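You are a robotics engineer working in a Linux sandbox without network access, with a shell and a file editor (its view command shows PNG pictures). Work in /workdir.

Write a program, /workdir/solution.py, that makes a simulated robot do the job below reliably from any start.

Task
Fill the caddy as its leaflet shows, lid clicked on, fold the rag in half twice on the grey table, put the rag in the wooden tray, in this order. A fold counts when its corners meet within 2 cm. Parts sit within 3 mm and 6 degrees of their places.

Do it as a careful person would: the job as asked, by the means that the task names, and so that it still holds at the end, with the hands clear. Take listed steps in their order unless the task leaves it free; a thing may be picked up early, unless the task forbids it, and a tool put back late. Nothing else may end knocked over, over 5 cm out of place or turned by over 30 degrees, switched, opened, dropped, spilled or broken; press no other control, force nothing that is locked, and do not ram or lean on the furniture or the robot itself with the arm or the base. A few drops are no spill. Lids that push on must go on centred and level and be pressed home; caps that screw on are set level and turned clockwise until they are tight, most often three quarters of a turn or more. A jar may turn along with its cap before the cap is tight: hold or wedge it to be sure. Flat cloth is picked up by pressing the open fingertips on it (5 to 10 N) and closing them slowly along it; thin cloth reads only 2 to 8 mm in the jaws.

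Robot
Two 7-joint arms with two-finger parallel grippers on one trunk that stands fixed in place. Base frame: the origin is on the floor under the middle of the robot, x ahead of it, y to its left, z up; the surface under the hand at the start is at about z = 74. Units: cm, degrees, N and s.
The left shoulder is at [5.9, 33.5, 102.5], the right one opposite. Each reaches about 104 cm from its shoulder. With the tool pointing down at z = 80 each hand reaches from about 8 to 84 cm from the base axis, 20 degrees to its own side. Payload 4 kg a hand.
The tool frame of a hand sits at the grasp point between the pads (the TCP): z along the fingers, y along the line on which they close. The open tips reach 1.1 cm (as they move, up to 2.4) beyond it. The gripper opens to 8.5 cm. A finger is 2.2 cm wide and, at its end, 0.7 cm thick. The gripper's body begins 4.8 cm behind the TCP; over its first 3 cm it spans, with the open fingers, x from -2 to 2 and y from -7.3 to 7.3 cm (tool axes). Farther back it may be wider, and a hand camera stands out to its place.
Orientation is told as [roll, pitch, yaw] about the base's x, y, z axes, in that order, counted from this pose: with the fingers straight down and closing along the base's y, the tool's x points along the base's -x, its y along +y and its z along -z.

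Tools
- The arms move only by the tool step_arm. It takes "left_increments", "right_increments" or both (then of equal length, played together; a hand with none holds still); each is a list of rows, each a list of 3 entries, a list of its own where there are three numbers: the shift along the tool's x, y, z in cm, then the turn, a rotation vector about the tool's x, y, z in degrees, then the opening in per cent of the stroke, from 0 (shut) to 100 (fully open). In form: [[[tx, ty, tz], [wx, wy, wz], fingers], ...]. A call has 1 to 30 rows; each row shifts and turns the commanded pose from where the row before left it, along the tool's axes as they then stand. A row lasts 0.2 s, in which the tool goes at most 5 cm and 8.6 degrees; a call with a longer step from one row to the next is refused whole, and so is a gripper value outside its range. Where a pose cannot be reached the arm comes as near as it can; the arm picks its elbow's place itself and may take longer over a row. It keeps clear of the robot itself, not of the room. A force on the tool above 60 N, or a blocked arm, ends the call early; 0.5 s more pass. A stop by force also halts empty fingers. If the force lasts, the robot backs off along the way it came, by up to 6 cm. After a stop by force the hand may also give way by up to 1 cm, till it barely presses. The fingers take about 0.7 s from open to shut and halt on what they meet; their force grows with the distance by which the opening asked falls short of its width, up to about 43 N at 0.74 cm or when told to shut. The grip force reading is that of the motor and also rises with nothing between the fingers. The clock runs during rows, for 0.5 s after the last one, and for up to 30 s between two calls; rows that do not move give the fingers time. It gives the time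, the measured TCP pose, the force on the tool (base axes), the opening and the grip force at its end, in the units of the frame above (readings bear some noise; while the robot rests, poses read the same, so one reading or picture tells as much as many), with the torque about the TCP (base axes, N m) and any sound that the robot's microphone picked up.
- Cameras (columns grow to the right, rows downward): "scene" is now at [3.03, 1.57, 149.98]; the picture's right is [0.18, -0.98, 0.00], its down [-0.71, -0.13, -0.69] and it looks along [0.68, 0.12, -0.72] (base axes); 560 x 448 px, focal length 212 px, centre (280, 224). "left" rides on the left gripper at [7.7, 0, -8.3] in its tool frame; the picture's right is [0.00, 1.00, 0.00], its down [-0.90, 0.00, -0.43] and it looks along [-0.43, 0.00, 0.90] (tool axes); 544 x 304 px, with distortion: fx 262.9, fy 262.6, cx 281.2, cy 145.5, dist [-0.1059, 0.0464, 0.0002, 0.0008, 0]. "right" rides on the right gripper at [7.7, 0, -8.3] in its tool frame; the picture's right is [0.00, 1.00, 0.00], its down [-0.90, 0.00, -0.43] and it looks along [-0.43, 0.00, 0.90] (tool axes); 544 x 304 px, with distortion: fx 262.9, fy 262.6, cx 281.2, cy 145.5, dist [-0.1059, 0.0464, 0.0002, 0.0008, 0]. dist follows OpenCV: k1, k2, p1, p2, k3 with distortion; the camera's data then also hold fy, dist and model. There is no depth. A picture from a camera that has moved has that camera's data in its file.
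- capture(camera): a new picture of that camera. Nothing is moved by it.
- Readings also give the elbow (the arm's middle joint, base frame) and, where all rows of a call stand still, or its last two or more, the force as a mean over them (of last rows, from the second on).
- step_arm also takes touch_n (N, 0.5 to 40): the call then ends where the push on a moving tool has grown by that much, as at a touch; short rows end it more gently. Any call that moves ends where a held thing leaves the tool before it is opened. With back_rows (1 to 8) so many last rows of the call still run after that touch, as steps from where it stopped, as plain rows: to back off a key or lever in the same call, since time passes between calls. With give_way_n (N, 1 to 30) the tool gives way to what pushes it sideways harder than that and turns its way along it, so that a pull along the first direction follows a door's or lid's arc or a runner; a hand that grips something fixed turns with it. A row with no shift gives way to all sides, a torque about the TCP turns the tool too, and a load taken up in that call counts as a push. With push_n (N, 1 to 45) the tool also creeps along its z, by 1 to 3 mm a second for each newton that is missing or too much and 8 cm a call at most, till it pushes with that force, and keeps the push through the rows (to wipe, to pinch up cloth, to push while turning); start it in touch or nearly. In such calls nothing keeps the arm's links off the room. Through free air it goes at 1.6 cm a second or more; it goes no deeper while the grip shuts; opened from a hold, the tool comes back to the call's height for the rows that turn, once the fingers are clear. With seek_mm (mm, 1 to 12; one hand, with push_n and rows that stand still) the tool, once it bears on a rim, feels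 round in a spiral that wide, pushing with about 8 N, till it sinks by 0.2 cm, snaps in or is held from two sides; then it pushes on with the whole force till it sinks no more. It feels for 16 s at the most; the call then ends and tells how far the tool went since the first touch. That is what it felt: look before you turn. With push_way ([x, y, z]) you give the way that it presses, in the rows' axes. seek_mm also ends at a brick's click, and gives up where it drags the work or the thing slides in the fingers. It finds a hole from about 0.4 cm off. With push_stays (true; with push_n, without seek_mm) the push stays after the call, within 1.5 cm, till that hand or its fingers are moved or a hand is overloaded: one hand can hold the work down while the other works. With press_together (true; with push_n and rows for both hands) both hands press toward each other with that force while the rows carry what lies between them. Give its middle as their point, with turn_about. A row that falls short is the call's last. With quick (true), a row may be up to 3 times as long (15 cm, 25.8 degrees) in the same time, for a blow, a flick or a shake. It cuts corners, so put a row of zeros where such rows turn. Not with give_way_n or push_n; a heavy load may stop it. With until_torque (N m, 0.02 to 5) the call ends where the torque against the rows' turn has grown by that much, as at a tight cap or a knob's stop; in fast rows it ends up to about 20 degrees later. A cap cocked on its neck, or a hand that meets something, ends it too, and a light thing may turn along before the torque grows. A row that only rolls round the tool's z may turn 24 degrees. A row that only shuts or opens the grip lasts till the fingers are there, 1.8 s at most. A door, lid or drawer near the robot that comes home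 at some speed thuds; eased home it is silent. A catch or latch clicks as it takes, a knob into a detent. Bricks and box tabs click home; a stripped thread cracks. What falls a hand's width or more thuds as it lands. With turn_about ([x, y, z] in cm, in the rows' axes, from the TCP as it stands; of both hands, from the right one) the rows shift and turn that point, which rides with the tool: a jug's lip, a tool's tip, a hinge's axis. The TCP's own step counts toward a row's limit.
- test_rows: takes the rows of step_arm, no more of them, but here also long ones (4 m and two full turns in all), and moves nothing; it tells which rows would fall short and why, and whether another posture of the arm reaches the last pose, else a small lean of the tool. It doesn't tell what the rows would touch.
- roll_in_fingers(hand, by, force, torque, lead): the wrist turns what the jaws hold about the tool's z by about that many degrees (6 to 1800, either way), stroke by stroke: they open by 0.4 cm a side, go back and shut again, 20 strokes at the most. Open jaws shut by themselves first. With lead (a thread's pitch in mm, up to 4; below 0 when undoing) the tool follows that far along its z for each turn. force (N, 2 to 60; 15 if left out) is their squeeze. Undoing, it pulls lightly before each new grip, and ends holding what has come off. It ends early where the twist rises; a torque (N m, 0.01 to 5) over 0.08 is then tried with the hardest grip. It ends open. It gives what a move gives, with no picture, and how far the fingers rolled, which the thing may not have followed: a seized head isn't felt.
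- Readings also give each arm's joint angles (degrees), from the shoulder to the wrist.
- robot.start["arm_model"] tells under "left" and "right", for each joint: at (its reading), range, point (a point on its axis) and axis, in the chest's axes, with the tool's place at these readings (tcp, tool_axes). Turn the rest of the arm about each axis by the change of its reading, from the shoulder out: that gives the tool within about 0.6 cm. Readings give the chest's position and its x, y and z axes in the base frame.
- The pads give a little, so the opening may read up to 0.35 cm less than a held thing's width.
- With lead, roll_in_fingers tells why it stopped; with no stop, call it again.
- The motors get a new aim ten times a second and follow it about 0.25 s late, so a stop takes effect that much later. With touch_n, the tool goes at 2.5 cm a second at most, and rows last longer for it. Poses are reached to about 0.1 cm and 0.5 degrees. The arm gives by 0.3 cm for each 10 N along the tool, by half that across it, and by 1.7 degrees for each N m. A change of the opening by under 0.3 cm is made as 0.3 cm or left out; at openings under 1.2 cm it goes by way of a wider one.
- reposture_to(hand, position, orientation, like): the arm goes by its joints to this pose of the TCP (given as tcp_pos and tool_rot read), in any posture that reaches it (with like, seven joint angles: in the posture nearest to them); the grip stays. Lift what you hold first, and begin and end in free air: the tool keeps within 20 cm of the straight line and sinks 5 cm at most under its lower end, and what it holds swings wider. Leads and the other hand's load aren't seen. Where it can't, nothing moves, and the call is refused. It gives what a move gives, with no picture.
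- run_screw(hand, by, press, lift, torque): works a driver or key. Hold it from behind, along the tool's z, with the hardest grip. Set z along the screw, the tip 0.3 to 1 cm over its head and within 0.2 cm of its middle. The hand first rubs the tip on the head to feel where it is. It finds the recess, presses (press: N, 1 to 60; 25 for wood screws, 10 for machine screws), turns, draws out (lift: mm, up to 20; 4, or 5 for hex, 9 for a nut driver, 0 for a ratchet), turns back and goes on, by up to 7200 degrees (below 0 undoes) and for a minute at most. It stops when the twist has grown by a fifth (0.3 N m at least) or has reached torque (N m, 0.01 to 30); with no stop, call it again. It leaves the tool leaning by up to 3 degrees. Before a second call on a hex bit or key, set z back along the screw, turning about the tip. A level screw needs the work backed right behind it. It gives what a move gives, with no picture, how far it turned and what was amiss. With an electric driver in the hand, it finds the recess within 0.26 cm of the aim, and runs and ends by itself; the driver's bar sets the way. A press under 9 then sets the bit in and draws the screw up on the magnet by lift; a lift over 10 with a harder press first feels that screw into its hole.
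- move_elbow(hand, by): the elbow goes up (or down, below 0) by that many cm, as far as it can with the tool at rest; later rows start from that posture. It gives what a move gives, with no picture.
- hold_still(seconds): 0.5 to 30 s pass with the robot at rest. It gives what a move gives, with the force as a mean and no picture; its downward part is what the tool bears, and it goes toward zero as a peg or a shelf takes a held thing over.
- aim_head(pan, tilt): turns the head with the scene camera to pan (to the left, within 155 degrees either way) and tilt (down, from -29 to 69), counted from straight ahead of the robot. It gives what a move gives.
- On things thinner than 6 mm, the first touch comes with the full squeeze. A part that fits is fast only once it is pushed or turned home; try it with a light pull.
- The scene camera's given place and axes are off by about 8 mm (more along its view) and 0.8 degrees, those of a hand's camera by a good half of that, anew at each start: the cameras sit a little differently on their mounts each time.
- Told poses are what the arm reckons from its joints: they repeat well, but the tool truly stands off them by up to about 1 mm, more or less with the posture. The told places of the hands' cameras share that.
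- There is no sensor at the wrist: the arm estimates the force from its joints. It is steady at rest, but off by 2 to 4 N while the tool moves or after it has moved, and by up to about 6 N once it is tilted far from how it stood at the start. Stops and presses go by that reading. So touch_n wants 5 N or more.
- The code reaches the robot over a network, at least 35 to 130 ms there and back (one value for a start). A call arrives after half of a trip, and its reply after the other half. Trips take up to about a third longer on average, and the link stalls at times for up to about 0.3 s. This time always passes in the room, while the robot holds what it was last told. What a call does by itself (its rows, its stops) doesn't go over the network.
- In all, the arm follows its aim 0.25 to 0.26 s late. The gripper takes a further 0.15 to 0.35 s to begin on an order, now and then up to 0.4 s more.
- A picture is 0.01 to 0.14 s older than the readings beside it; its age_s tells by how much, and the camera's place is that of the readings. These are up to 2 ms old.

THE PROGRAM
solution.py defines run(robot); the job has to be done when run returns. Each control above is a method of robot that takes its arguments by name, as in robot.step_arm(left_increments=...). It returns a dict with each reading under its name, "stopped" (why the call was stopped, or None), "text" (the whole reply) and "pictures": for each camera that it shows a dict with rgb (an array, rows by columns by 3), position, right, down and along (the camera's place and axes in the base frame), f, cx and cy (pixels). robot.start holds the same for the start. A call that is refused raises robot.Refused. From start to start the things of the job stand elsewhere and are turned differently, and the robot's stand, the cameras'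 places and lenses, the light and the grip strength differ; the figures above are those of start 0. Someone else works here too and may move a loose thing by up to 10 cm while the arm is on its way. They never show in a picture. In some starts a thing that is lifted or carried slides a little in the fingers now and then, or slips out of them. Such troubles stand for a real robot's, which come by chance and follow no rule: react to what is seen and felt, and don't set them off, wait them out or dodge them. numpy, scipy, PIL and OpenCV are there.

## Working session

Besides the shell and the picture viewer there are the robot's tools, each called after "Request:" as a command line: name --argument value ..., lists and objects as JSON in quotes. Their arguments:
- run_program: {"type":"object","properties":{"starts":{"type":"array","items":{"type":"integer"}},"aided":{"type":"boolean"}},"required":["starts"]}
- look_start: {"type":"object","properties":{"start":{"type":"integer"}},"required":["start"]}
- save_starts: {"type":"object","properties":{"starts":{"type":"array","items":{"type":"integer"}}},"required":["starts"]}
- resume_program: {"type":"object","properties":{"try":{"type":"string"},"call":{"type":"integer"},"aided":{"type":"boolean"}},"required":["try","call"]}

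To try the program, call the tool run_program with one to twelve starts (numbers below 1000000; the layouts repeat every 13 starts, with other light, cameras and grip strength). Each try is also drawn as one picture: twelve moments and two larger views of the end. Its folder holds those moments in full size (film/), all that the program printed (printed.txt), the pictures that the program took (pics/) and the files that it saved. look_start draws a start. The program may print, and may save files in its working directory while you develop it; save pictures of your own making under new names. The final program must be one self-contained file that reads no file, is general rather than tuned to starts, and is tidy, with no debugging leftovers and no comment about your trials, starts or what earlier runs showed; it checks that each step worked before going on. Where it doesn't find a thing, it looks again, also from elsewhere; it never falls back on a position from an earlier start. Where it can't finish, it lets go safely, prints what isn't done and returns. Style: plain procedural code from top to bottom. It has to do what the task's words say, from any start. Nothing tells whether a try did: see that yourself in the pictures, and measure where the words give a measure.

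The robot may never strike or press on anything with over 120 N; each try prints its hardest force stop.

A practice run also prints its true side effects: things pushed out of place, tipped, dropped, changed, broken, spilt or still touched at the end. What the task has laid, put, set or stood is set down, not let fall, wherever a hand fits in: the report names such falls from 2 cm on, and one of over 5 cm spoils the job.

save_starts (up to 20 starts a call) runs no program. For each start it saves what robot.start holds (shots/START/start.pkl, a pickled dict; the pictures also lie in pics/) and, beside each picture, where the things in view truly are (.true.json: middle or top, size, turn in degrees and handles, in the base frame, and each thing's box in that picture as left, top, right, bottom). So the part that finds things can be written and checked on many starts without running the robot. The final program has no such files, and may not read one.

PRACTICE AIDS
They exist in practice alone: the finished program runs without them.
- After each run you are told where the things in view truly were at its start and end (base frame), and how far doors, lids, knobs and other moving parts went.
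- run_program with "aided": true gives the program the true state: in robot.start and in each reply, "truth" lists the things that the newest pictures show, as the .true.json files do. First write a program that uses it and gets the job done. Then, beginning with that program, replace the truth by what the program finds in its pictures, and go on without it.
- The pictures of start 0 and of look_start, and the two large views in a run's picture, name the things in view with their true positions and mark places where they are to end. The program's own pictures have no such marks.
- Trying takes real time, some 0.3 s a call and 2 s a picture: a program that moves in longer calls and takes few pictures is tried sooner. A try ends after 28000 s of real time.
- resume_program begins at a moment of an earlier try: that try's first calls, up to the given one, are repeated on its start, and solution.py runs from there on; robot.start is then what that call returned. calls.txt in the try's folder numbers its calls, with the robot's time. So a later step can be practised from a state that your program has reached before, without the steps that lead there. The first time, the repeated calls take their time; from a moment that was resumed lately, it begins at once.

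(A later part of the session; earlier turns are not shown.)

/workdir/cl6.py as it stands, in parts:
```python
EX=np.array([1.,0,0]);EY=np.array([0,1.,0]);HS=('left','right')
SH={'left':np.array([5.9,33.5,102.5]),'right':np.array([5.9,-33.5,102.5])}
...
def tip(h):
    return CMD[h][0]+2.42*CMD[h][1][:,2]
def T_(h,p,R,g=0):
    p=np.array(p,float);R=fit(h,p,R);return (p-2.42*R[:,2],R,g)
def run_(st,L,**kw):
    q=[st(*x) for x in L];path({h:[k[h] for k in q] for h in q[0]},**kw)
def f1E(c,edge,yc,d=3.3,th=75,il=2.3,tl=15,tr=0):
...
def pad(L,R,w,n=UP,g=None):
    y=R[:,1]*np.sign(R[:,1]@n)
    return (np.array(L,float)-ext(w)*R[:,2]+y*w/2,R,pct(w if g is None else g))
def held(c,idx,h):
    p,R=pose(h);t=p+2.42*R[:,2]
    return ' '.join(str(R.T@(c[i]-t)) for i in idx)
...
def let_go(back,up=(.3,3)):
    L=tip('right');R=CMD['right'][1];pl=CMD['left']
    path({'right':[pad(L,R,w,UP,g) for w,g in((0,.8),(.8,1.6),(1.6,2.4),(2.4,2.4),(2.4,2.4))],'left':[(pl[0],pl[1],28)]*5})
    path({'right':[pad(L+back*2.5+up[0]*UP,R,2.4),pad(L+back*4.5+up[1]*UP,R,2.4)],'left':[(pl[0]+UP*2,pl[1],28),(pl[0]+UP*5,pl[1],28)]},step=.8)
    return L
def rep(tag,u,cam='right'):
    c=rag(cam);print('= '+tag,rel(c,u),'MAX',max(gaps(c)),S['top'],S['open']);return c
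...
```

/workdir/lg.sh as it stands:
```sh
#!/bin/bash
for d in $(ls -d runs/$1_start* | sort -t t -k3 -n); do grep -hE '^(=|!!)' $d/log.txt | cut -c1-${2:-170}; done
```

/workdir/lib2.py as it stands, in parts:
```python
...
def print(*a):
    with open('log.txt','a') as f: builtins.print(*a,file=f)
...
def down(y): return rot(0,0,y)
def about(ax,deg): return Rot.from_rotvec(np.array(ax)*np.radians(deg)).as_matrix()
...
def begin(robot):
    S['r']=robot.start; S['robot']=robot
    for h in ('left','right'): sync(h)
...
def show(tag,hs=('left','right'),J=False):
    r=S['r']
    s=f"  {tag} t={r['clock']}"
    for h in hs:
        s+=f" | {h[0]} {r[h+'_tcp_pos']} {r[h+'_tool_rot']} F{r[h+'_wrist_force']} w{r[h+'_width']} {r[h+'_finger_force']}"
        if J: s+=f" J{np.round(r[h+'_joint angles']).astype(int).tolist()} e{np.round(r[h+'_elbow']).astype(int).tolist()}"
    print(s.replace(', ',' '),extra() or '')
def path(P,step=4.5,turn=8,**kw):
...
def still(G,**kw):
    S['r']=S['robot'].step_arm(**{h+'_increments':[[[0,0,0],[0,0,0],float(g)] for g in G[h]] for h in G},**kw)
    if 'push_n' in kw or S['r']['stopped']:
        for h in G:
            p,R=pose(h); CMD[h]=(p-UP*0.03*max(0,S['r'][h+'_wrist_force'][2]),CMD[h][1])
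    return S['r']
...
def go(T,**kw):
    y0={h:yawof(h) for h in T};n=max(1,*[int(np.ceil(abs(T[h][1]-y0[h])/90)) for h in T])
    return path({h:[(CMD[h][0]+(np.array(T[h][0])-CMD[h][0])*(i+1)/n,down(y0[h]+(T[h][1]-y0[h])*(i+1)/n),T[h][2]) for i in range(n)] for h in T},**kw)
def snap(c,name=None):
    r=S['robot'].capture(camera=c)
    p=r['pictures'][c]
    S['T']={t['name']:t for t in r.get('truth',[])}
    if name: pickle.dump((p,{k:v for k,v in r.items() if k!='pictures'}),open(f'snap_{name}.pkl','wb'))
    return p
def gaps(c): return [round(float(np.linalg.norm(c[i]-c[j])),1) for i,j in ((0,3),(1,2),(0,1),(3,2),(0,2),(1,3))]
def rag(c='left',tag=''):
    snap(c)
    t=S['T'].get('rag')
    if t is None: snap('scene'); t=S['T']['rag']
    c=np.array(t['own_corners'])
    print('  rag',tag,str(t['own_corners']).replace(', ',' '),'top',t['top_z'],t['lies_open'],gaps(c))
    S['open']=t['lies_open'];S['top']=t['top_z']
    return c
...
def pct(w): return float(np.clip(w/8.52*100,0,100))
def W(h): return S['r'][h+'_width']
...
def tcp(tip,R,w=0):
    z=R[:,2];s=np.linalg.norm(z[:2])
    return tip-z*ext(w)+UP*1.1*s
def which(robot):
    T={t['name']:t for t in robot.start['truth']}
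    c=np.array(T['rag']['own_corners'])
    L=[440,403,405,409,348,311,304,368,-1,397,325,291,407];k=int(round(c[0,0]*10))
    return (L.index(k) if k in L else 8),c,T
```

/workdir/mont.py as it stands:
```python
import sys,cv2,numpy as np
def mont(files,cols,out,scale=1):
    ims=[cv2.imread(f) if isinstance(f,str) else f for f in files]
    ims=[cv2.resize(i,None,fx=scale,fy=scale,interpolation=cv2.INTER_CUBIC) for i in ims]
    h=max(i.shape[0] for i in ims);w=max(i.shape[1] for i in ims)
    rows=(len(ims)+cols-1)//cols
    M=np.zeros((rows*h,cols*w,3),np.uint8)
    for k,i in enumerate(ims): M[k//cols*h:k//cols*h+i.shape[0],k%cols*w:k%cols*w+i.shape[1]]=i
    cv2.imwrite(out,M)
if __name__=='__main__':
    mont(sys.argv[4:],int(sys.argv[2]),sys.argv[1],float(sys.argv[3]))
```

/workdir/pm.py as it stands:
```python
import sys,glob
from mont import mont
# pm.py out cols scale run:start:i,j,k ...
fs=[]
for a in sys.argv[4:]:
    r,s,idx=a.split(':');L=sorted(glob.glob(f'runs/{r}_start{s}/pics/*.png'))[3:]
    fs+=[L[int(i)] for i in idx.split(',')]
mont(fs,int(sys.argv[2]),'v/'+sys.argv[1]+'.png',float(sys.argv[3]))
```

```bash
cd /workdir && for s in 0 1 3 4 6 10; do grep -E "^  (laid|down|scooped)" runs/026_start$s/log.txt | sed -n 2,4p | cut -c1-260; done; python3 pm.py a 3 0.8 026:1:1,5,6,7,8 026:4:1,5,6,7,8 026:1:11,13
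```

```text
  down t=45.0 | r [38.39 5.43 74.27] [-36.0 0.1 180.0] F[1.6 -1.2 0.5] w8.0 0.0 J[1 61 -46 118 -44 -8 22] e[43 -33 123] 
  scooped t=47.0 | r [38.53 8.88 77.69] [-45.0 0.3 179.6] F[0.8 -0.7 0.2] w8.0 0.0 J[-4 68 -56 118 -38 -12 21] e[44 -37 119] 
  laid t=64.4 | l [48.35 17.06 77.53] [12.3 5.0 177.9] F[1.0 -7.8 -1.4] w0.24 16.5 J[16 38 4 114 -35 25 21] e[31 26 135] | r [46.72 4.64 76.87] [-45.0 0.1 -179.5] F[0.1 7.7 3.0] w0.24 42.6 J[-8 64 -45 107 -33 8 21] e[43 -39 121] 
  down t=54.8 | r [33.28 4.78 74.49] [-36.0 -0.2 179.8] F[-2.7 1.7 1.0] w8.0 0.0 J[1 63 -50 127 -36 -19 13] e[43 -33 122] 
  scooped t=56.7 | r [33.47 8.26 77.87] [-44.9 0.0 -179.9] F[-1.3 0.3 -0.9] w8.0 0.1 J[-4 69 -59 126 -30 -21 12] e[45 -36 118] 
  laid t=73.6 | l [42.49 16.11 77.64] [12.2 5.0 177.9] F[1.6 -3.6 -0.6] w0.32 4.5 J[14 35 -4 123 -32 16 16] e[30 28 137] | r [40.6 3.67 77.06] [-44.7 0.0 -179.7] F[-0.2 6.1 -1.0] w0.24 25.0 J[-11 65 -51 119 -23 -4 12] e[43 -41 121] 
  down t=53.2 | r [33.29 5.62 74.27] [-35.9 -0.1 179.9] F[0.9 0.2 0.5] w7.96 0.1 J[1 65 -53 126 -42 -21 19] e[44 -33 121] 
  scooped t=55.2 | r [33.43 9.06 77.66] [-44.8 -0.2 -179.8] F[1.7 -0.5 0.5] w7.96 0.0 J[-3 70 -60 125 -35 -22 17] e[45 -36 117] 
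  laid t=71.7 | l [42.58 17.46 77.62] [11.9 4.8 178.1] F[0.2 -12.2 -1.2] w0.36 8.8 J[14 35 -1 124 -36 17 22] e[29 28 137] | r [41.08 4.73 76.98] [-45.2 0.0 -179.8] F[2.3 11.7 0.4] w0.23 35.8 J[-10 66 -52 117 -28 -4 16] e[44 -40 120] 
  down t=54.1 | r [28.26 4.73 74.43] [-36.1 -0.3 -179.8] F[1.0 -2.1 -1.7] w7.99 0.1 J[5 65 -52 134 -28 -28 2] e[44 -30 121] 
  scooped t=56.1 | r [28.53 8.12 77.74] [-44.8 -0.4 -179.6] F[1.1 -1.9 -2.8] w7.99 0.3 J[1 69 -58 133 -22 -30 0] e[45 -33 118] 
  laid t=73.5 | l [38.2 15.95 77.64] [12.2 4.9 177.9] F[-0.9 -9.9 -0.3] w0.22 44.9 J[11 33 -10 131 -29 9 12] e[29 29 138] | r [36.13 3.67 76.9] [-45.2 0.1 -179.7] F[1.4 10.1 -1.5] w0.25 44.7 J[-10 67 -53 126 -14 -13 2] e[44 -40 120] 
  down t=45.8 | r [23.26 5.34 74.11] [-35.9 -0.1 -179.9] F[-0.6 1.1 0.5] w8.05 0.0 J[16 62 -46 139 -18 -37 -17] e[42 -23 122] 
  scooped t=47.7 | r [23.42 8.82 77.52] [-45.1 0.0 -179.8] F[-0.4 0.5 -0.9] w8.05 0.0 J[12 66 -52 140 -11 -41 -19] e[43 -26 120] 
  laid t=64.8 | l [33.02 15.62 77.56] [12.0 5.1 177.9] F[2.2 -9.9 -0.4] w0.23 38.2 J[11 32 -17 139 -24 1 2] e[28 29 138] | r [31.04 3.61 77.03] [-45.1 0.0 -179.8] F[0.3 9.0 0.9] w0.23 38.8 J[-3 63 -46 135 6 -24 -23] e[43 -36 122] 
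  down t=41.3 | r [28.23 5.86 74.17] [-35.9 0.1 -179.9] F[-0.4 1.7 -1.8] w7.99 0.1 J[8 63 -49 132 -25 -28 -4] e[43 -28 122] 
  scooped t=43.3 | r [28.45 9.35 77.58] [-45.0 -0.2 -179.8] F[-1.0 1.7 -2.2] w8.05 0.0 J[4 67 -56 132 -18 -30 -5] e[45 -31 119] 
  laid t=60.0 | l [37.67 16.92 77.49] [12.4 5.2 177.8] F[0.2 -2.9 -1.7] w0.24 27.7 J[8 33 -12 132 -30 8 14] e[29 30 138] | r [35.95 4.54 76.72] [-45.1 0.0 -179.9] F[2.1 5.1 -0.6] w0.32 6.7 J[-8 66 -52 126 -10 -14 -3] e[44 -39 120] 
```

View /workdir/v/a.png

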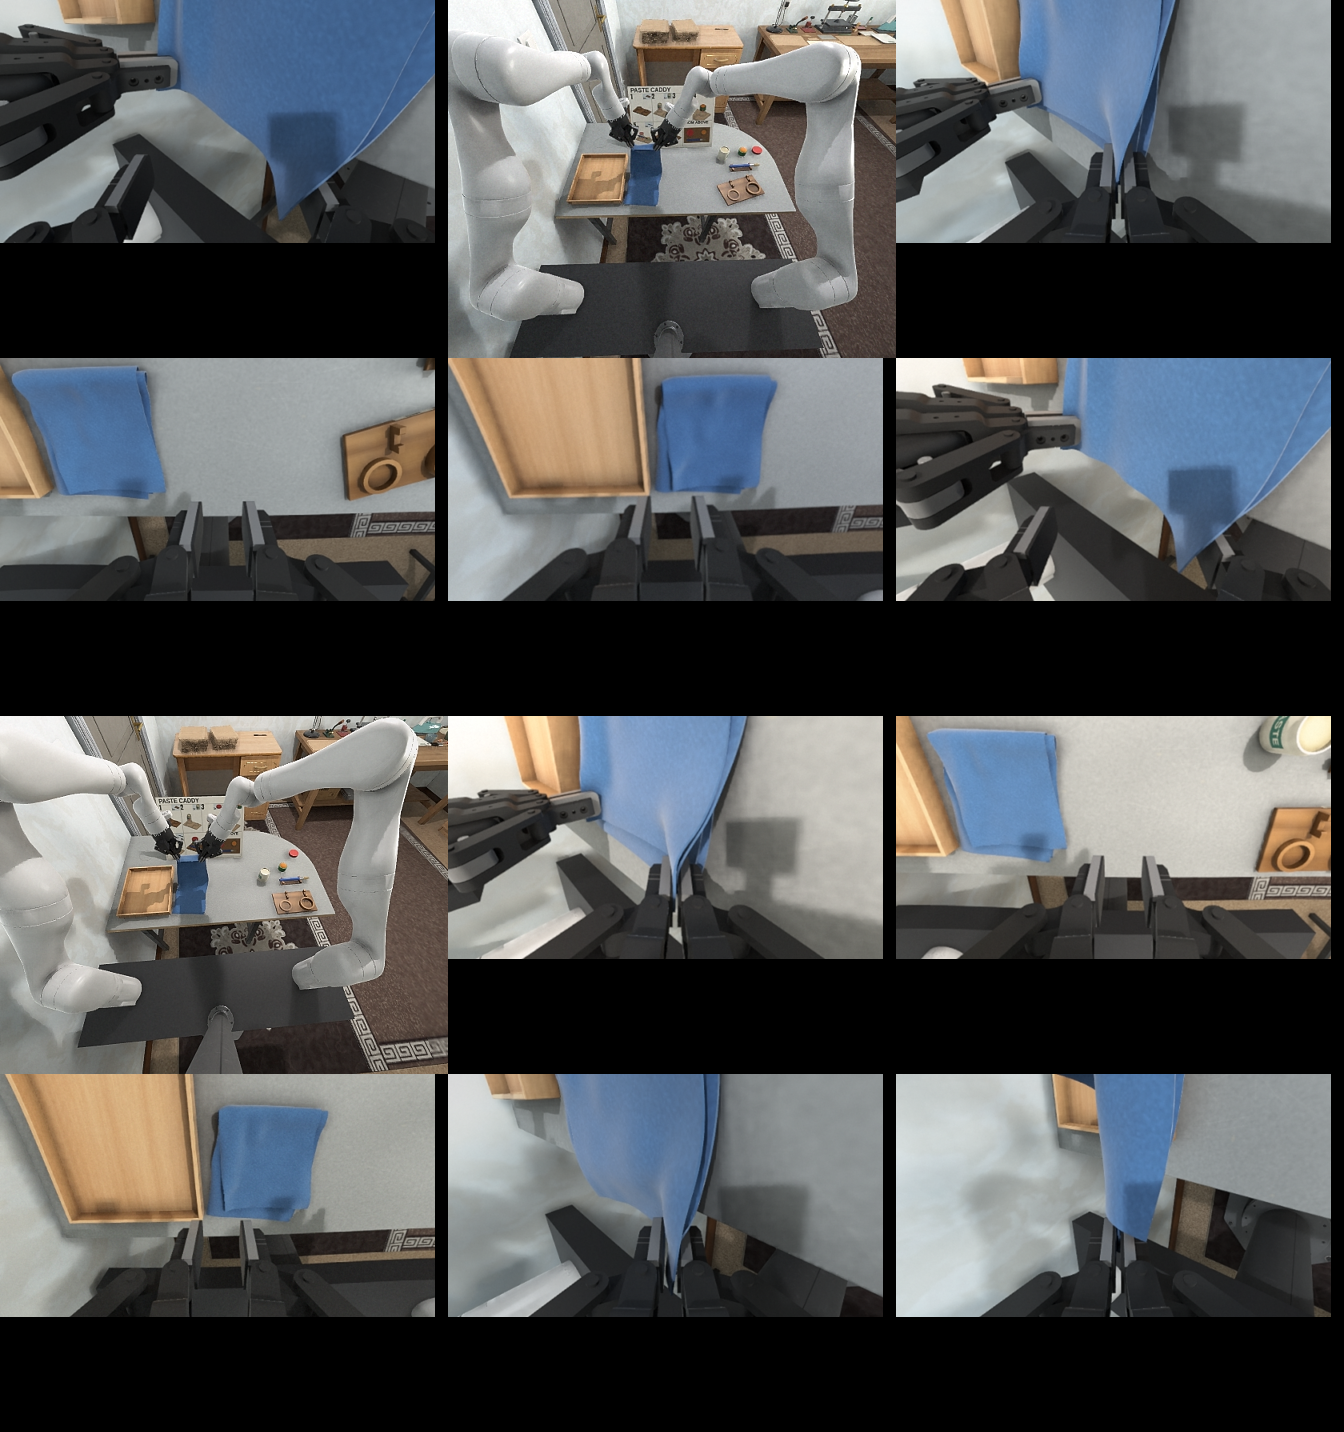

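```bash
cd /workdir && cat > cl8.py <<'E'
def scoop(x,y,tau=45,w=8,low=-3.0,top=0.):
    h='right';Rf=lambda t:about(EX,t)@down(180)
    while np.linalg.norm(np.array([x,y-.5,74.])-33.3*Rf(tau)[:,2]-SH[h])<24.6: tau-=1
    R=Rf(tau)
    go({h:([x+10,y-10,96],180,pct(w))})
    path({h:[pad((x-.5,y-5,86),Rf(20),w),pad((x-.5,y-4.5,79),Rf(28),w)]})
    path({h:[pad((x-.3,y-4.5,76),Rf(tau-13),w),pad((x-.2,y-4,74+low),Rf(tau-9),w)]},step=1.5);show('down',[h],J=True)
    path({h:[pad((x,y-.5,74+low),R,w),pad((x,y-.5,73),R,w),pad((x,y,74+top),R,w)]},step=1);show('scooped',[h],J=True);snap(h)
    ws=[8,7,6,5,4,3,2.3,1.6,1,.5,0,0,0]
    path({h:[pad((x,y,74+top),R,ws[i],UP,ws[min(i+1,12)]) for i in range(13)]});show('shut',[h])
    return W(h),tau
def f2H(c,edge,ye,b=2,xg=2.8,th=75,th2=88,hc=15,reach=22.5,off=.2,r=15.3):
    P=(c[0]+c[3])/2;P[2]=74
    w,tau=scoop(edge-xg,P[1]+b);c=rag('right');o=f'= grip {w} {tau} {held(c,(0,3),"right")}'
    TR=tip('right');TR[2]=74;D=about(UP,th2-th)@(tip('left')-TR);D[2]=0
    Z=about(UP,th2);u=Z@-EY;nv=Z@EX;O=np.array([edge,ye,74.]);B=np.array([u,nv,UP]);du,dn,_=B@D;dn-=.6
    def st(s,z,ta,lean,al,n=0,t=th2):
        p=O+s*u+n*nv+z*UP;al=np.radians(al)
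        return {'right':T_('right',p,about(EX,ta)@down(180)),'left':T_('left',p+about(UP,t-th2)@(dn*nv+du*(np.cos(al)*u-np.sin(al)*UP)),about(UP,t)@about(EX,-lean)@about(EY,12)@down(90))}
    s0,n0,_=B@(TR-O)
    run_(st,[(s0,3,tau,0,0,n0,th),(s0+1,14,40,5,40,n0,th),(-3,30,30,10,80,2),(-6,36,30,10,80,2)],step=3);show('up',J=True)
    c=rag('right');f=lambda c,i:' '.join(str(B@(c[k]-O)) for k in i)
    print(o,'up',[W(h) for h in HS],held(c,(0,3),'right'),'tail',f(c,(1,2)),'D %.1f %.1f'%(du,dn))
    run_(st,[(-6,22,30,10,80,2),(0,hc+3,30,5,90,2),(10,hc,30,0,100,2),(reach,hc,30,0,100,2)],step=2.5);show('combed',J=True)
    c=rag('right');snap('scene');o='= combed '+f(c,(1,2))
    E=B@((c[1]+c[2])/2-O);bu=.7;bn=3.0
    sf=E[0]+bu+off+r+.5
    A=lambda L:[(sf-r*np.sin(t),1.2+(r-.8)*np.cos(t),30+(tau-30)*t/1.57,5*t/1.57,80*np.cos(t),2+(E[1]+bn-2)*min(1,t)) for t in np.radians(L)]
    run_(st,A([10,30,50]),step=1.5);c=rag('right');o+=' mid '+f(c,(1,2))
    run_(st,A([70,82]),step=1.5);c=rag('right');o+=' low '+f(c,(1,2))
    q=A([90])[0];run_(st,[(q[0]-.5,)+q[1:]],step=.8);show('laid',J=True)
    c=rag('right');print(o,'\n= laid',f(c,(0,1,2,3)))
    L=let_go(-EY)
    path({'right':[T_('right',L-EY*12+16*UP+8*EX,down(180),28)],'left':[(CMD['left'][0]+UP*14+8*EX,down(90+th2),28)]})
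    c=rep('FOLD',u);print('=  ',f(c,(0,1,2,3)));snap('left')
    return c
def slide(c,edge,yt,th=88,d=3.3,n=5):
    Z=about(UP,th);u=Z@-EY;nv=Z@EX;P=c.mean(0);P[2]=74;h='left';R=down(90+th);G=P+5*u+6.5*nv
    m=np.array([edge-d-P[0],yt-P[1],0])
    path({h:[(G+UP*10,R,90),(G+UP*2.8,R,90)]});still({h:[90]*8},push_n=n);show('press',[h])
    path({h:[(CMD[h][0]+m,R,90)]},step=.6,push_n=n);show('slid',[h])
    path({h:[(CMD[h][0]+UP*14,R,90)]})
    c=rep('slid',u,'left');print('=   at',c.mean(0)-P-m)
    return c
def transfer(c,edge,T,th=88,b=2,xg=2.8,w=5,inner=14.3):
    Z=about(UP,th);u=Z@-EY;nv=Z@EX;P=c.mean(0);P[0]-=74-P[2];P[2]=74;h='left'
    G=P+(inner+w/2)*u+2.6*nv;R=about(u,-8)@down(180+th)
    go({h:(G+10*nv+20*UP,180+th,pct(w))})
    ws,tau=scoop(edge-xg,P[1]+b);c=rag('right');o=f'= grip {ws} {tau} {held(c,range(4),"right")}'
    g=pct(w)
    path({h:[(tcp(G,R,w)+12*UP,R,g),(tcp(G,R,w)+1.5*UP,R,g)]});still({h:[g]*8},push_n=6);show('push');snap('left')
    p=CMD[h][0]
    path({h:[(p-u*(w-x)/2,R,pct(max(0,x-.4))) for x in list(np.linspace(w,.6,12))+[.6,.6]]},push_n=6);still({h:[0,0]});show('shut');snap('left')
    c=rag('right');o+=f' pinch {W(h)} {held(c,range(4),"right")}'
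    TR=tip('right');TR[2]=74;D=tip('left')-TR-.8*u;D[2]=0
    t=np.array(T['wooden tray'].get('top') or T['wooden tray']['centre']);F=t-7.5*u-4.5*nv;F[2]=74
    def st(p,z,ta,lean):
        p=p+z*UP
        return {'right':T_('right',p,about(EX,ta)@down(180)),'left':T_('left',p+D,about(EX,lean)@R)}
    run_(st,[(TR,3,tau,0),(TR+2*EX+5*EY,10,45,5),(TR+6*EX+9*EY,19,40,10)],step=2.5);show('lifted',J=True)
    c=rag('right');snap('scene');print(o,'\n=   up',[W(h) for h in HS],held(c,range(4),'right'))
    run_(st,[(F+14*nv,19,55,20),(F+14*nv,14,60,20),(F+10*nv,10,55,20),(F+4*nv,5,45,15),(F,1.7,35,10)],step=2);show('in',J=True)
    rep('in',u);snap('left')
    back=-CMD['right'][1][:,2]*[1,1,0];L=let_go(back/np.linalg.norm(back)*.7,(1.5,5))
    path({'right':[T_('right',L-EY*20+18*UP,about(EX,20)@down(180),28)],'left':[(CMD['left'][0]+UP*14,CMD['left'][1],28)]})
    c=rep('TRAY',u,'left');snap('right')
    return c
E
cat > main.py <<'E'
def run(robot):
    import os
    begin(robot);k=int(os.getcwd().split('start')[-1])
    s,c,T=which(robot)
    edge=T['grey table']['top'][0]-29;ty=T['grey table']['top'][1]
    print('== start',k)
    try:
        yc=min(5,ty+8)
        c=f1E(c,edge,yc,d=3.9);c=f2H(c,edge,yc-1)
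        if max(gaps(c))<3.5: c=slide(c,edge,yc-.5,d=4.0);c=transfer(c,edge,T)
    except Abort: snap('right');snap('scene')
E
cat lib2.py cloth.py cl2.py cl6.py cl8.py main.py > solution.py && python3 mock.py 1 4 0 6
```

```text
mock ok 1 54.3
mock ok 4 54.1
mock ok 0 54.1
mock ok 6 54.5
```

Request:
run_program --starts '[6,4,1,0,10,3]' --aided true

```text
start 6: the program ran to its end; ended at 128 s after 65 calls; force stops 0; side effects: none; picture: runs/027_start6/film.png
truly, at the start (base frame, cm): paste caddy middle [34.9, -36.4, 75.4], turned -76.0 degrees; paste jar middle [56.5, -43.9, 77.0], turned 159.0 degrees; sponge damper middle [48.9, -49.3, 75.7], turned 84.0 degrees; round brush middle [51.8, -30.7, 75.9], turned -109.0 degrees; jar lid middle [70.3, -31.9, 74.7], turned -17.0 degrees; rag middle [46.5, -6.0, 74.1], its own corners [[30.4, 12.3, 74.1], [31.6, -23.9, 74.1], [61.6, -23.8, 74.1], [60.4, 12.5, 74.3]], 100% lying open; grey table top [55.3, -4.0, 74.0], turned -90.0 degrees; wooden tray top [44.3, 31.5, 74.5], turned -90.0 degrees; brush rest middle [52.1, -29.2, 74.9], turned -109.0 degrees; leaflet middle [72.6, 1.4, 87.3], turned -87.0 degrees
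truly, at the end (base frame, cm): paste caddy middle [34.9, -36.4, 75.4], turned -76.0 degrees; paste jar middle [56.5, -43.9, 77.0], turned 159.0 degrees; sponge damper middle [48.9, -49.3, 75.7], turned 84.0 degrees; round brush middle [51.8, -30.7, 75.9], turned -109.0 degrees; jar lid middle [70.3, -31.9, 74.7], turned -17.0 degrees; rag middle [43.2, 31.4, 75.1], its own corners [[34.8, 23.8, 74.8], [35.5, 24.0, 74.6], [33.9, 25.6, 74.6], [35.4, 24.2, 74.7]], 27% lying open; grey table top [55.3, -4.0, 74.0], turned -90.0 degrees; wooden tray top [44.3, 31.5, 74.5], turned -90.0 degrees; wooden tray middle [44.3, 31.5, 75.5], turned -90.0 degrees; leaflet middle [72.6, 1.4, 87.3], turned -87.0 degrees; brush rest middle [52.1, -29.2, 74.9], turned -109.0 degrees
truly, parts that move: light switch rocker turns from -7 (shut) to 7 (open) degrees: 7 at the start, 7 to 7 on the way, 7 at the end

start 4: the program ran to its end; ended at 130 s after 65 calls; force stops 0; side effects: none; picture: runs/027_start4/film.png
truly, at the start (base frame, cm): paste caddy middle [37.7, -38.2, 75.4], turned 91.0 degrees; paste jar middle [52.9, -26.2, 77.0], turned 166.0 degrees; sponge damper middle [58.3, -37.6, 75.7], turned -145.0 degrees; round brush middle [50.0, -41.5, 75.9], turned -89.0 degrees; jar lid middle [68.3, -46.8, 74.7], turned -25.0 degrees; rag middle [51.4, -1.0, 74.1], its own corners [[34.8, 16.9, 74.1], [37.0, -19.3, 74.1], [67.1, -18.3, 74.1], [64.8, 17.8, 74.3]], 100% lying open; grey table top [60.3, -4.0, 74.0], turned -90.0 degrees; wooden tray top [49.3, 31.5, 74.5], turned -90.0 degrees; brush rest middle [49.8, -40.0, 74.9], turned -89.0 degrees
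truly, at the end (base frame, cm): paste caddy middle [37.7, -38.2, 75.4], turned 91.0 degrees; paste jar middle [52.9, -26.2, 77.0], turned 166.0 degrees; sponge damper middle [58.3, -37.6, 75.7], turned -145.0 degrees; round brush middle [50.0, -41.5, 75.9], turned -89.0 degrees; jar lid middle [68.3, -46.8, 74.7], turned -25.0 degrees; rag middle [48.2, 32.0, 75.0], its own corners [[40.5, 23.6, 75.0], [40.2, 24.8, 74.6], [39.5, 25.0, 74.7], [40.7, 24.6, 74.9]], 27% lying open; grey table top [60.3, -4.0, 74.0], turned -90.0 degrees; wooden tray top [49.3, 31.5, 74.5], turned -90.0 degrees; wooden tray middle [49.3, 31.5, 75.5], turned -90.0 degrees; leaflet middle [78.1, 3.1, 87.3], turned -92.0 degrees

start 1: the program ran to its end; ended at 126 s after 65 calls; force stops 0; side effects: none; picture: runs/027_start1/film.png
truly, at the start (base frame, cm): paste caddy middle [46.6, -33.9, 75.4], turned 108.0 degrees; paste jar middle [66.6, -29.0, 77.0], turned 3.0 degrees; sponge damper middle [69.1, -39.9, 75.7], turned -18.0 degrees; round brush middle [59.5, -38.5, 75.9], turned -86.0 degrees; jar lid middle [70.6, -48.4, 74.7], turned 173.0 degrees; rag middle [56.9, -2.7, 74.1], its own corners [[40.3, 15.1, 74.1], [42.6, -21.0, 74.1], [72.6, -19.9, 74.1], [70.3, 16.2, 74.3]], 100% lying open; grey table top [65.3, -4.0, 74.0], turned -90.0 degrees; wooden tray top [54.3, 31.5, 74.5], turned -90.0 degrees; brush rest middle [59.2, -37.1, 74.9], turned -86.0 degrees; wooden tray middle [54.3, 31.5, 75.5], turned -90.0 degrees; leaflet middle [83.3, -3.4, 87.3], turned -89.0 degrees
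truly, at the end (base frame, cm): paste caddy middle [46.6, -33.9, 75.4], turned 108.0 degrees; paste jar middle [66.6, -29.0, 77.0], turned 3.0 degrees; sponge damper middle [69.1, -39.9, 75.7], turned -18.0 degrees; round brush middle [59.5, -38.5, 75.9], turned -86.0 degrees; jar lid middle [70.6, -48.4, 74.7], turned 173.0 degrees; rag middle [53.3, 31.7, 75.0], its own corners [[45.1, 23.7, 74.9], [45.6, 24.3, 74.6], [44.3, 25.2, 74.8], [45.4, 24.5, 74.9]], 27% lying open; grey table top [65.3, -4.0, 74.0], turned -90.0 degrees; wooden tray top [54.3, 31.5, 74.5], turned -90.0 degrees; wooden tray middle [54.3, 31.5, 75.5], turned -90.0 degrees; light switch rocker middle [81.0, 47.4, 119.3], turned to 7.0 degrees (shut -7.0, open 7.0); leaflet middle [83.3, -3.4, 87.3], turned -89.0 degrees
truly, parts that move: light switch rocker turns from -7 (shut) to 7 (open) degrees: 7 at the start, 7 to 7 on the way, 7 at the end

start 0: the program ran to its end; ended at 126 s after 66 calls; force stops 0; side effects: none; picture: runs/027_start0/film.png
truly, at the start (base frame, cm): paste caddy middle [49.2, -24.7, 75.4], turned -88.0 degrees; paste jar middle [71.3, -11.2, 77.0], turned 64.0 degrees; sponge damper middle [70.8, -19.3, 75.7], turned -79.0 degrees; round brush middle [60.2, -26.9, 75.9], turned -76.0 degrees; jar lid middle [80.4, -25.3, 74.7], turned -108.0 degrees; rag middle [59.5, 10.2, 74.1], its own corners [[44.0, 29.0, 74.1], [44.1, -7.2, 74.1], [74.1, -8.0, 74.1], [74.0, 28.2, 74.3]], 100% lying open; grey table top [70.3, 11.0, 74.0], turned -90.0 degrees; wooden tray top [59.3, 46.5, 74.5], turned -90.0 degrees; brush rest middle [59.7, -25.4, 74.9], turned -76.0 degrees
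truly, at the end (base frame, cm): paste caddy middle [49.2, -24.7, 75.4], turned -88.0 degrees; paste jar middle [71.3, -11.2, 77.0], turned 64.0 degrees; sponge damper middle [70.8, -19.3, 75.7], turned -79.0 degrees; round brush middle [60.2, -26.9, 75.9], turned -76.0 degrees; jar lid middle [80.4, -25.3, 74.7], turned -108.0 degrees; rag middle [57.9, 47.0, 75.0], its own corners [[50.1, 38.8, 75.0], [50.0, 39.7, 74.6], [48.9, 40.2, 74.6], [50.5, 39.5, 74.8]], 27% lying open; grey table top [70.3, 11.0, 74.0], turned -90.0 degrees; wooden tray top [59.3, 46.3, 74.5], turned -90.0 degrees; wooden tray middle [59.3, 46.3, 75.5], turned -90.0 degrees; leaflet middle [88.9, 11.3, 87.3], turned -91.0 degrees
truly, parts that move: light switch rocker turns from -7 (shut) to 7 (open) degrees: 7 at the start, 7 to 7 on the way, 7 at the end

start 10: the program ran to its end; ended at 123 s after 66 calls; force stops 0; side effects: none; picture: runs/027_start10/film.png
truly, at the start (base frame, cm): paste caddy middle [40.3, -34.6, 75.4], turned -56.0 degrees; paste jar middle [64.2, -27.8, 77.0], turned -100.0 degrees; sponge damper middle [69.5, -37.4, 75.7], turned -107.0 degrees; round brush middle [54.0, -28.5, 75.9], turned -90.0 degrees; jar lid middle [59.9, -37.3, 74.7], turned -167.0 degrees; rag middle [48.5, 6.7, 74.1], its own corners [[32.5, 25.1, 74.1], [33.6, -11.1, 74.1], [63.6, -11.1, 74.1], [62.5, 25.1, 74.3]], 100% lying open; grey table top [60.3, 6.0, 74.0], turned -90.0 degrees; wooden tray top [49.3, 41.5, 74.5], turned -90.0 degrees; leaflet middle [77.8, 0.9, 87.3], turned -91.0 degrees; brush rest middle [53.8, -27.0, 74.9], turned -90.0 degrees
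truly, at the end (base frame, cm): paste caddy middle [40.3, -34.6, 75.4], turned -56.0 degrees; paste jar middle [64.2, -27.8, 77.0], turned -100.0 degrees; sponge damper middle [69.5, -37.4, 75.7], turned -107.0 degrees; round brush middle [54.0, -28.5, 75.9], turned -90.0 degrees; jar lid middle [59.9, -37.3, 74.7], turned -167.0 degrees; rag middle [48.6, 41.1, 75.2], its own corners [[40.0, 33.4, 74.8], [40.5, 34.3, 74.6], [39.6, 34.8, 74.7], [40.1, 34.4, 74.8]], 26% lying open; grey table top [60.3, 6.0, 74.0], turned -90.0 degrees; wooden tray top [49.3, 41.5, 74.5], turned -90.0 degrees; wooden tray middle [49.3, 41.5, 75.5], turned -90.0 degrees; leaflet middle [77.8, 0.9, 87.3], turned -91.0 degrees

start 3: the program ran to its end; ended at 129 s after 65 calls; force stops 0; side effects: none; picture: runs/027_start3/film.png
truly, at the start (base frame, cm): paste caddy middle [45.9, -30.1, 75.4], turned -63.0 degrees; paste jar middle [67.7, -31.6, 77.0], turned 69.0 degrees; sponge damper middle [80.6, -36.9, 75.7], turned -163.0 degrees; round brush middle [60.0, -30.7, 75.9], turned -80.0 degrees; jar lid middle [69.1, -44.3, 74.7], turned 120.0 degrees; rag middle [56.0, 3.4, 74.1], its own corners [[40.9, 22.5, 74.1], [40.2, -13.7, 74.1], [70.2, -15.1, 74.1], [70.9, 21.1, 74.3]], 100% lying open; grey table top [65.3, 1.0, 74.0], turned -90.0 degrees; wooden tray top [54.3, 36.5, 74.5], turned -90.0 degrees; brush rest middle [59.6, -29.3, 74.9], turned -80.0 degrees; wooden tray middle [54.3, 36.5, 75.5], turned -90.0 degrees; leaflet middle [83.9, 7.4, 87.3], turned -91.0 degrees
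truly, at the end (base frame, cm): paste caddy middle [45.9, -30.1, 75.4], turned -63.0 degrees; paste jar middle [67.7, -31.6, 77.0], turned 69.0 degrees; sponge damper middle [80.6, -36.9, 75.7], turned -163.0 degrees; round brush middle [60.0, -30.7, 75.9], turned -80.0 degrees; jar lid middle [69.1, -44.3, 74.7], turned 120.0 degrees; rag middle [53.3, 36.8, 75.0], its own corners [[44.9, 29.5, 75.1], [45.6, 28.9, 74.6], [44.2, 30.2, 74.7], [45.3, 29.9, 74.9]], 27% lying open; grey table top [65.3, 1.0, 74.0], turned -90.0 degrees; wooden tray top [54.3, 36.5, 74.5], turned -90.0 degrees; wooden tray middle [54.3, 36.5, 75.5], turned -90.0 degrees; leaflet middle [83.9, 7.4, 87.3], turned -91.0 degrees
```

```bash
cd /workdir && ./lg.sh 027 260
```

```text
== start 0
= fold1E [0.24, 0.24] [-0.4  0.5  0.1] [-0.4  0.8  0.2] 76.2 corner [-3.7 -0.1 -0.4] [-3.1  0.2 -0.5]
= grip 0.24 45 [ 0.2  0.1 -3.3] [ 0.8  0.1 -2.6] up [0.24, 0.2] [ 0.3 -0.1 -3.3] [ 0.9  0.1 -2.7] tail [-2.5 -0.6  4.2] [-2.8 -0.9  3.9] D 2.0 9.8
= combed [ 3.1 -2.5  0.1] [ 2.1 -1.9  0.3] mid [ 3.1 -2.5  0.1] [ 2.1 -1.9  0.3] low [ 3.1 -2.5  0.1] [ 2.1 -1.9  0.3] 
= laid [ 3.9 -1.8  3.5] [ 3.  -2.5  0.1] [ 2.1 -1.9  0.1] [ 4.3 -1.2  2.9]
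= FOLD (+0.4 -0.4 +0.3) (-0.0 -0.2 -0.2) (-1.0 +0.3 -0.1) (+0.7 +0.3 +0.1) MAX 1.7 76.4 0.28
=   [ 3.5 -3.   0.6] [ 3.1 -2.8  0.1] [ 2.1 -2.2  0.2] [ 3.8 -2.3  0.4]
= slid (-0.0 -0.5 +1.0) (+0.2 -0.1 -0.6) (-0.4 +0.4 -1.1) (+0.2 +0.3 +0.9) MAX 2.3 76.4 0.26
=   at [ 0.8  0.  -1.2]
= grip 0.55 45 [-0.5 -0.2 -3.3] [-0.6  0.2 -2. ] [-1.8 -0.1 -1.5] [-0.3 -0.1 -2.3] pinch 0.4 [-0.5 -0.1 -3.3] [-0.6  0.2 -1.9] [-1.7 -0.1 -1.6] [-0.2 -0.  -2.3] 
=   up [0.4, 0.48] [-0.4 -0.1 -3.3] [-0.6  0.2 -2. ] [-1.7 -0.2 -1.6] [-0.2 -0.  -2.4]
= in (+0.2 -0.6 +0.8) (+0.2 +0.1 -0.4) (-0.9 +0.5 -0.5) (+0.5 -0.0 +0.0) MAX 2.1 79.6 0.23
= TRAY (+0.3 -0.7 +0.2) (+0.1 +0.2 -0.2) (-1.0 +0.6 -0.2) (+0.6 -0.0 +0.0) MAX 1.9 77.4 0.27
== start 1
= fold1E [0.32, 0.24] [-0.3  0.5  0. ] [-0.3  0.8  0.2] 76.4 corner [-3.9  0.2 -0.8] [-3.3  0.4 -0.8]
= grip 0.29 45 [-0.4 -0.1 -3.4] [ 0.2  0.  -2.7] up [0.32, 0.24] [-0.4 -0.  -3.3] [ 0.2  0.1 -2.7] tail [-4.4 -1.6  4.8] [-4.6 -2.2  4.2] D 1.9 9.6
= combed [ 3.4 -3.4  0.1] [ 2.1 -2.3  0.2] mid [ 3.4 -3.4  0.1] [ 2.1 -2.3  0.2] low [ 3.4 -3.4  0.1] [ 2.1 -2.3  0.2] 
= laid [ 3.3 -2.4  3.5] [ 3.4 -3.4  0.1] [ 2.1 -2.3  0.2] [ 4. -2.  3.]
= FOLD (+0.0 -0.3 +0.2) (+0.3 -0.4 -0.2) (-1.0 +0.7 -0.0) (+0.6 +0.1 +0.0) MAX 1.8 76.5 0.29
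=   [ 2.8 -2.7  0.4] [ 3.1 -2.8  0.1] [ 1.8 -1.6  0.2] [ 3.4 -2.3  0.3]
= slid (-0.1 -0.4 +0.4) (+0.4 -0.4 -0.1) (-0.8 +0.7 -0.6) (+0.5 +0.1 +0.3) MAX 1.7 76.3 0.28
=   at [ 0.4 -0.  -0.8]
= grip 0.43 45 [-0.8 -0.2 -3.1] [-0.3  0.1 -2.4] [-1.8 -0.1 -1.4] [-0.4 -0.  -2.4] pinch 0.4 [-0.8 -0.1 -3.1] [-0.3  0.1 -2.4] [-1.7 -0.1 -1.5] [-0.4 -0.  -2.4] 
=   up [0.36, 0.4] [-0.8 -0.2 -3.1] [-0.3  0.2 -2.3] [-1.7 -0.1 -1.4] [-0.3 -0.  -2.3]
= in (+0.0 -0.4 +0.7) (+0.5 -0.2 -0.0) (-0.9 +0.6 -0.6) (+0.4 +0.0 -0.0) MAX 1.9 80.5 0.22
= TRAY (+0.0 -0.7 +0.1) (+0.5 -0.1 -0.2) (-0.8 +0.7 -0.0) (+0.3 +0.1 +0.1) MAX 1.7 77.2 0.27
== start 3
= fold1E [0.29, 0.2] [-0.3  0.7 -0.1] [-0.4  0.8  0.2] 76.1 corner [-3.8 -0.1 -0.6] [-3.1  0.  -0.5]
= grip 0.23 45 [-0.1 -0.  -3.2] [ 0.7 -0.  -2.8] up [0.29, 0.2] [-0.1  0.  -3.1] [ 0.7  0.1 -2.7] tail [-3.4 -1.9  5.2] [-3.7 -1.4  4.3] D 1.5 10.2
= combed [ 3.4 -2.5  0.1] [ 2.1 -1.3  0.2] mid [ 3.4 -2.5  0.1] [ 2.1 -1.3  0.2] low [ 3.4 -2.5  0.1] [ 2.1 -1.3  0.2] 
= laid [ 3.6 -1.1  3.4] [ 3.4 -2.5  0.1] [ 2.1 -1.3  0.3] [ 4.3 -0.8  3. ]
= FOLD (-0.2 +0.1 +0.2) (+0.6 -0.8 -0.2) (-0.8 +0.3 -0.1) (+0.3 +0.4 +0.1) MAX 1.8 76.5 0.27
=   [ 2.8 -1.8  0.5] [ 3.5 -2.8  0.1] [ 2.2 -1.6  0.2] [ 3.3 -1.6  0.4]
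= slid (-0.2 +0.1 +0.2) (+0.5 -0.8 -0.0) (-0.6 +0.4 -0.5) (+0.4 +0.3 +0.2) MAX 1.7 76.5 0.27
=   at [ 0.5  0.  -0.5]
= grip 0.4 45 [-0.7 -0.2 -3. ] [ 0.2  0.1 -3. ] [-1.2 -0.  -2.2] [-0.2 -0.  -2.4] pinch 1.04 [-0.7 -0.2 -3. ] [ 0.2  0.1 -3.1] [-1.2 -0.  -2.1] [-0.2 -0.  -2.4] 
=   up [1.0, 0.4] [-0.7 -0.1 -2.9] [ 0.2  0.2 -3. ] [-1.3  0.1 -2.1] [-0.2 -0.  -2.4]
= in (-0.2 -0.1 +0.3) (+0.7 -0.3 +0.3) (-0.8 +0.2 -0.4) (+0.3 +0.2 -0.1) MAX 1.8 78.2 0.24
= TRAY (-0.1 -0.1 +0.3) (+0.6 -0.7 -0.2) (-0.8 +0.5 -0.1) (+0.3 +0.3 +0.1) MAX 1.9 77.2 0.27
== start 4
= fold1E [0.25, 0.25] [-0.6  0.6  0.1] [-0.5  0.6  0.2] 76.2 corner [-4.   0.7 -0.6] [-3.3  1.1 -0.7]
= grip 0.25 45 [ 0.4 -0.  -4. ] [ 0.5  0.  -2.8] up [0.25, 0.22] [ 0.3 -0.1 -4. ] [ 0.4 -0.  -2.9] tail [-2.8 -1.6  5. ] [-3.4 -1.7  4.7] D 2.0 9.3
= combed [ 3.1 -2.6  0.1] [ 2.4 -2.   0.3] mid [ 3.1 -2.6  0.1] [ 2.4 -2.   0.3] low [ 3.1 -2.6  0.1] [ 2.4 -2.   0.3] 
= laid [ 4.1 -2.1  4.1] [ 3.1 -2.6  0.1] [ 2.4 -2.   0.3] [ 4.1 -1.3  3.2]
= FOLD (+0.4 -0.8 +0.2) (-0.0 -0.1 -0.2) (-0.8 +0.6 -0.0) (+0.4 +0.2 +0.1) MAX 1.8 76.6 0.28
=   [ 3.3 -2.8  0.5] [ 2.9 -2.1  0.1] [ 2.2 -1.4  0.3] [ 3.4 -1.8  0.4]
= slid (+0.2 -0.8 +0.8) (+0.1 -0.1 -0.6) (-0.5 +0.6 -0.7) (+0.2 +0.2 +0.5) MAX 2.1 76.6 0.28
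=   at [ 0.6 -0.1 -1. ]
= grip 0.5 45 [-0.3 -0.2 -3.8] [-0.6  0.2 -2.2] [-1.5  0.  -1.7] [-0.3 -0.1 -2.4] pinch 0.29 [-0.3 -0.2 -3.8] [-0.7  0.2 -2.2] [-1.6  0.  -1.7] [-0.4 -0.1 -2.4] 
=   up [0.29, 0.47] [-0.4 -0.3 -3.9] [-0.8 -0.  -2.3] [-1.7 -0.1 -1.8] [-0.5 -0.2 -2.5]
= in (+0.4 -0.5 +1.1) (+0.1 +0.1 -0.4) (-0.8 +0.3 -0.6) (+0.4 +0.1 -0.1) MAX 2.3 81.1 0.22
= TRAY (+0.3 -0.9 +0.2) (-0.0 +0.3 -0.2) (-0.7 +0.5 -0.1) (+0.5 +0.1 +0.1) MAX 1.7 77.8 0.27
== start 6
= fold1E [0.26, 0.2] [-0.3  0.5  0. ] [-0.4  0.8  0.2] 76.4 corner [-3.8 -0.1 -0.7] [-3.2  0.1 -0.7]
= grip 0.26 41 [-0.2  0.  -3.3] [ 0.7  0.  -2.9] up [0.23, 0.2] [-0.1 -0.1 -3.4] [ 0.7  0.  -3. ] tail [-3.6 -0.6  4.9] [-4.1 -0.3  3.9] D 1.9 9.9
= combed [ 3.9 -3.   0.1] [ 2.4 -1.4  0.1] mid [ 3.8 -3.   0.1] [ 2.3 -1.3  0.1] low [ 3.8 -3.   0.1] [ 2.3 -1.3  0.1] 
= laid [ 4.3 -1.5  3.9] [ 3.8 -2.8  0.1] [ 2.2 -1.2  0.1] [ 5.  -1.1  3.5]
= FOLD (-0.0 -0.3 +0.2) (+0.5 -0.7 -0.1) (-1.1 +1.0 -0.1) (+0.7 -0.1 +0.1) MAX 2.3 76.3 0.27
=   [ 3.  -1.8  0.4] [ 3.5 -2.2  0.1] [ 1.9 -0.5  0.1] [ 3.7 -1.6  0.3]
= slid (-0.1 -0.3 +0.4) (+0.4 -0.6 -0.0) (-0.9 +1.0 -0.6) (+0.6 -0.1 +0.3) MAX 2.1 76.2 0.27
=   at [ 0.4 -0.1 -0.9]
= grip 0.4 40 [-0.8 -0.2 -3.4] [-0.1  0.1 -2.8] [-1.9  0.1 -1.5] [-0.2 -0.1 -2.9] pinch 0.59 [-0.8 -0.1 -3.4] [-0.1  0.1 -2.8] [-1.9  0.1 -1.5] [-0.2 -0.  -2.9] 
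=   up [0.43, 0.4] [-0.8 -0.1 -3.4] [-0.1  0.1 -2.8] [-1.8  0.1 -1.4] [-0.1 -0.  -2.9]
= in (-0.0 -0.3 +0.7) (+0.6 -0.2 +0.1) (-1.1 +0.6 -1.0) (+0.6 -0.1 +0.2) MAX 2.2 78.7 0.23
= TRAY (-0.1 -0.6 +0.1) (+0.6 -0.4 -0.1) (-1.0 +1.2 -0.1) (+0.5 -0.2 +0.0) MAX 2.3 77.3 0.27
== start 10
= fold1E [0.24, 0.19] [-0.5  0.6  0. ] [-0.4  0.8  0.2] 76.4 corner [-3.8  0.1 -0.5] [-3.1  0.4 -0.5]
= grip 0.27 45 [-0.   0.  -3.6] [ 0.8  0.1 -2.8] up [0.19, 0.19] [ 0.1 -0.1 -3.7] [ 0.8 -0.  -3. ] tail [-1.6 -0.6  4.5] [-1.7 -1.   4.2] D 1.9 9.6
= combed [ 3.2 -2.2  0.1] [ 2.1 -1.3  0.3] mid [ 3.2 -2.2  0.1] [ 2.1 -1.3  0.3] low [ 3.2 -2.2  0.1] [ 2.1 -1.3  0.3] 
= laid [ 3.9 -1.5  3.8] [ 3.2 -2.2  0.1] [ 2.1 -1.3  0.2] [ 4.5 -0.9  3.2]
= FOLD (-0.1 -0.7 +0.6) (+0.4 -0.2 -0.4) (-0.6 +0.7 -0.3) (+0.4 +0.1 +0.1) MAX 1.7 76.3 0.27
=   [ 2.3 -1.6  1.1] [ 2.7 -1.1  0.1] [ 1.7 -0.2  0.2] [ 2.7 -0.8  0.6]
= slid (-0.2 -0.7 +0.2) (+0.5 -0.2 -0.1) (-0.4 +0.6 -0.3) (+0.1 +0.3 +0.1) MAX 1.4 76.4 0.27
=   at [ 0.1  0.  -0.8]
= grip 0.51 45 [-1.3 -0.1 -3.6] [-0.4  0.2 -2.6] [-1.5  0.1 -1.9] [-1.1  0.  -2.5] pinch 0.32 [-1.3 -0.2 -3.6] [-0.5  0.2 -2.5] [-1.6  0.1 -1.9] [-1.1 -0.  -2.5] 
=   up [0.32, 0.41] [-1.2 -0.1 -3.5] [-0.4  0.2 -2.6] [-1.6  0.1 -1.9] [-1.1  0.  -2.5]
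= in (-0.2 -0.4 +0.8) (+0.6 -0.0 -0.1) (-0.5 +0.4 -0.7) (+0.0 +0.1 -0.1) MAX 1.7 79.1 0.22
= TRAY (-0.0 -0.8 +0.1) (+0.4 +0.1 -0.1) (-0.5 +0.6 -0.0) (+0.0 +0.2 +0.1) MAX 1.5 78.0 0.26
```

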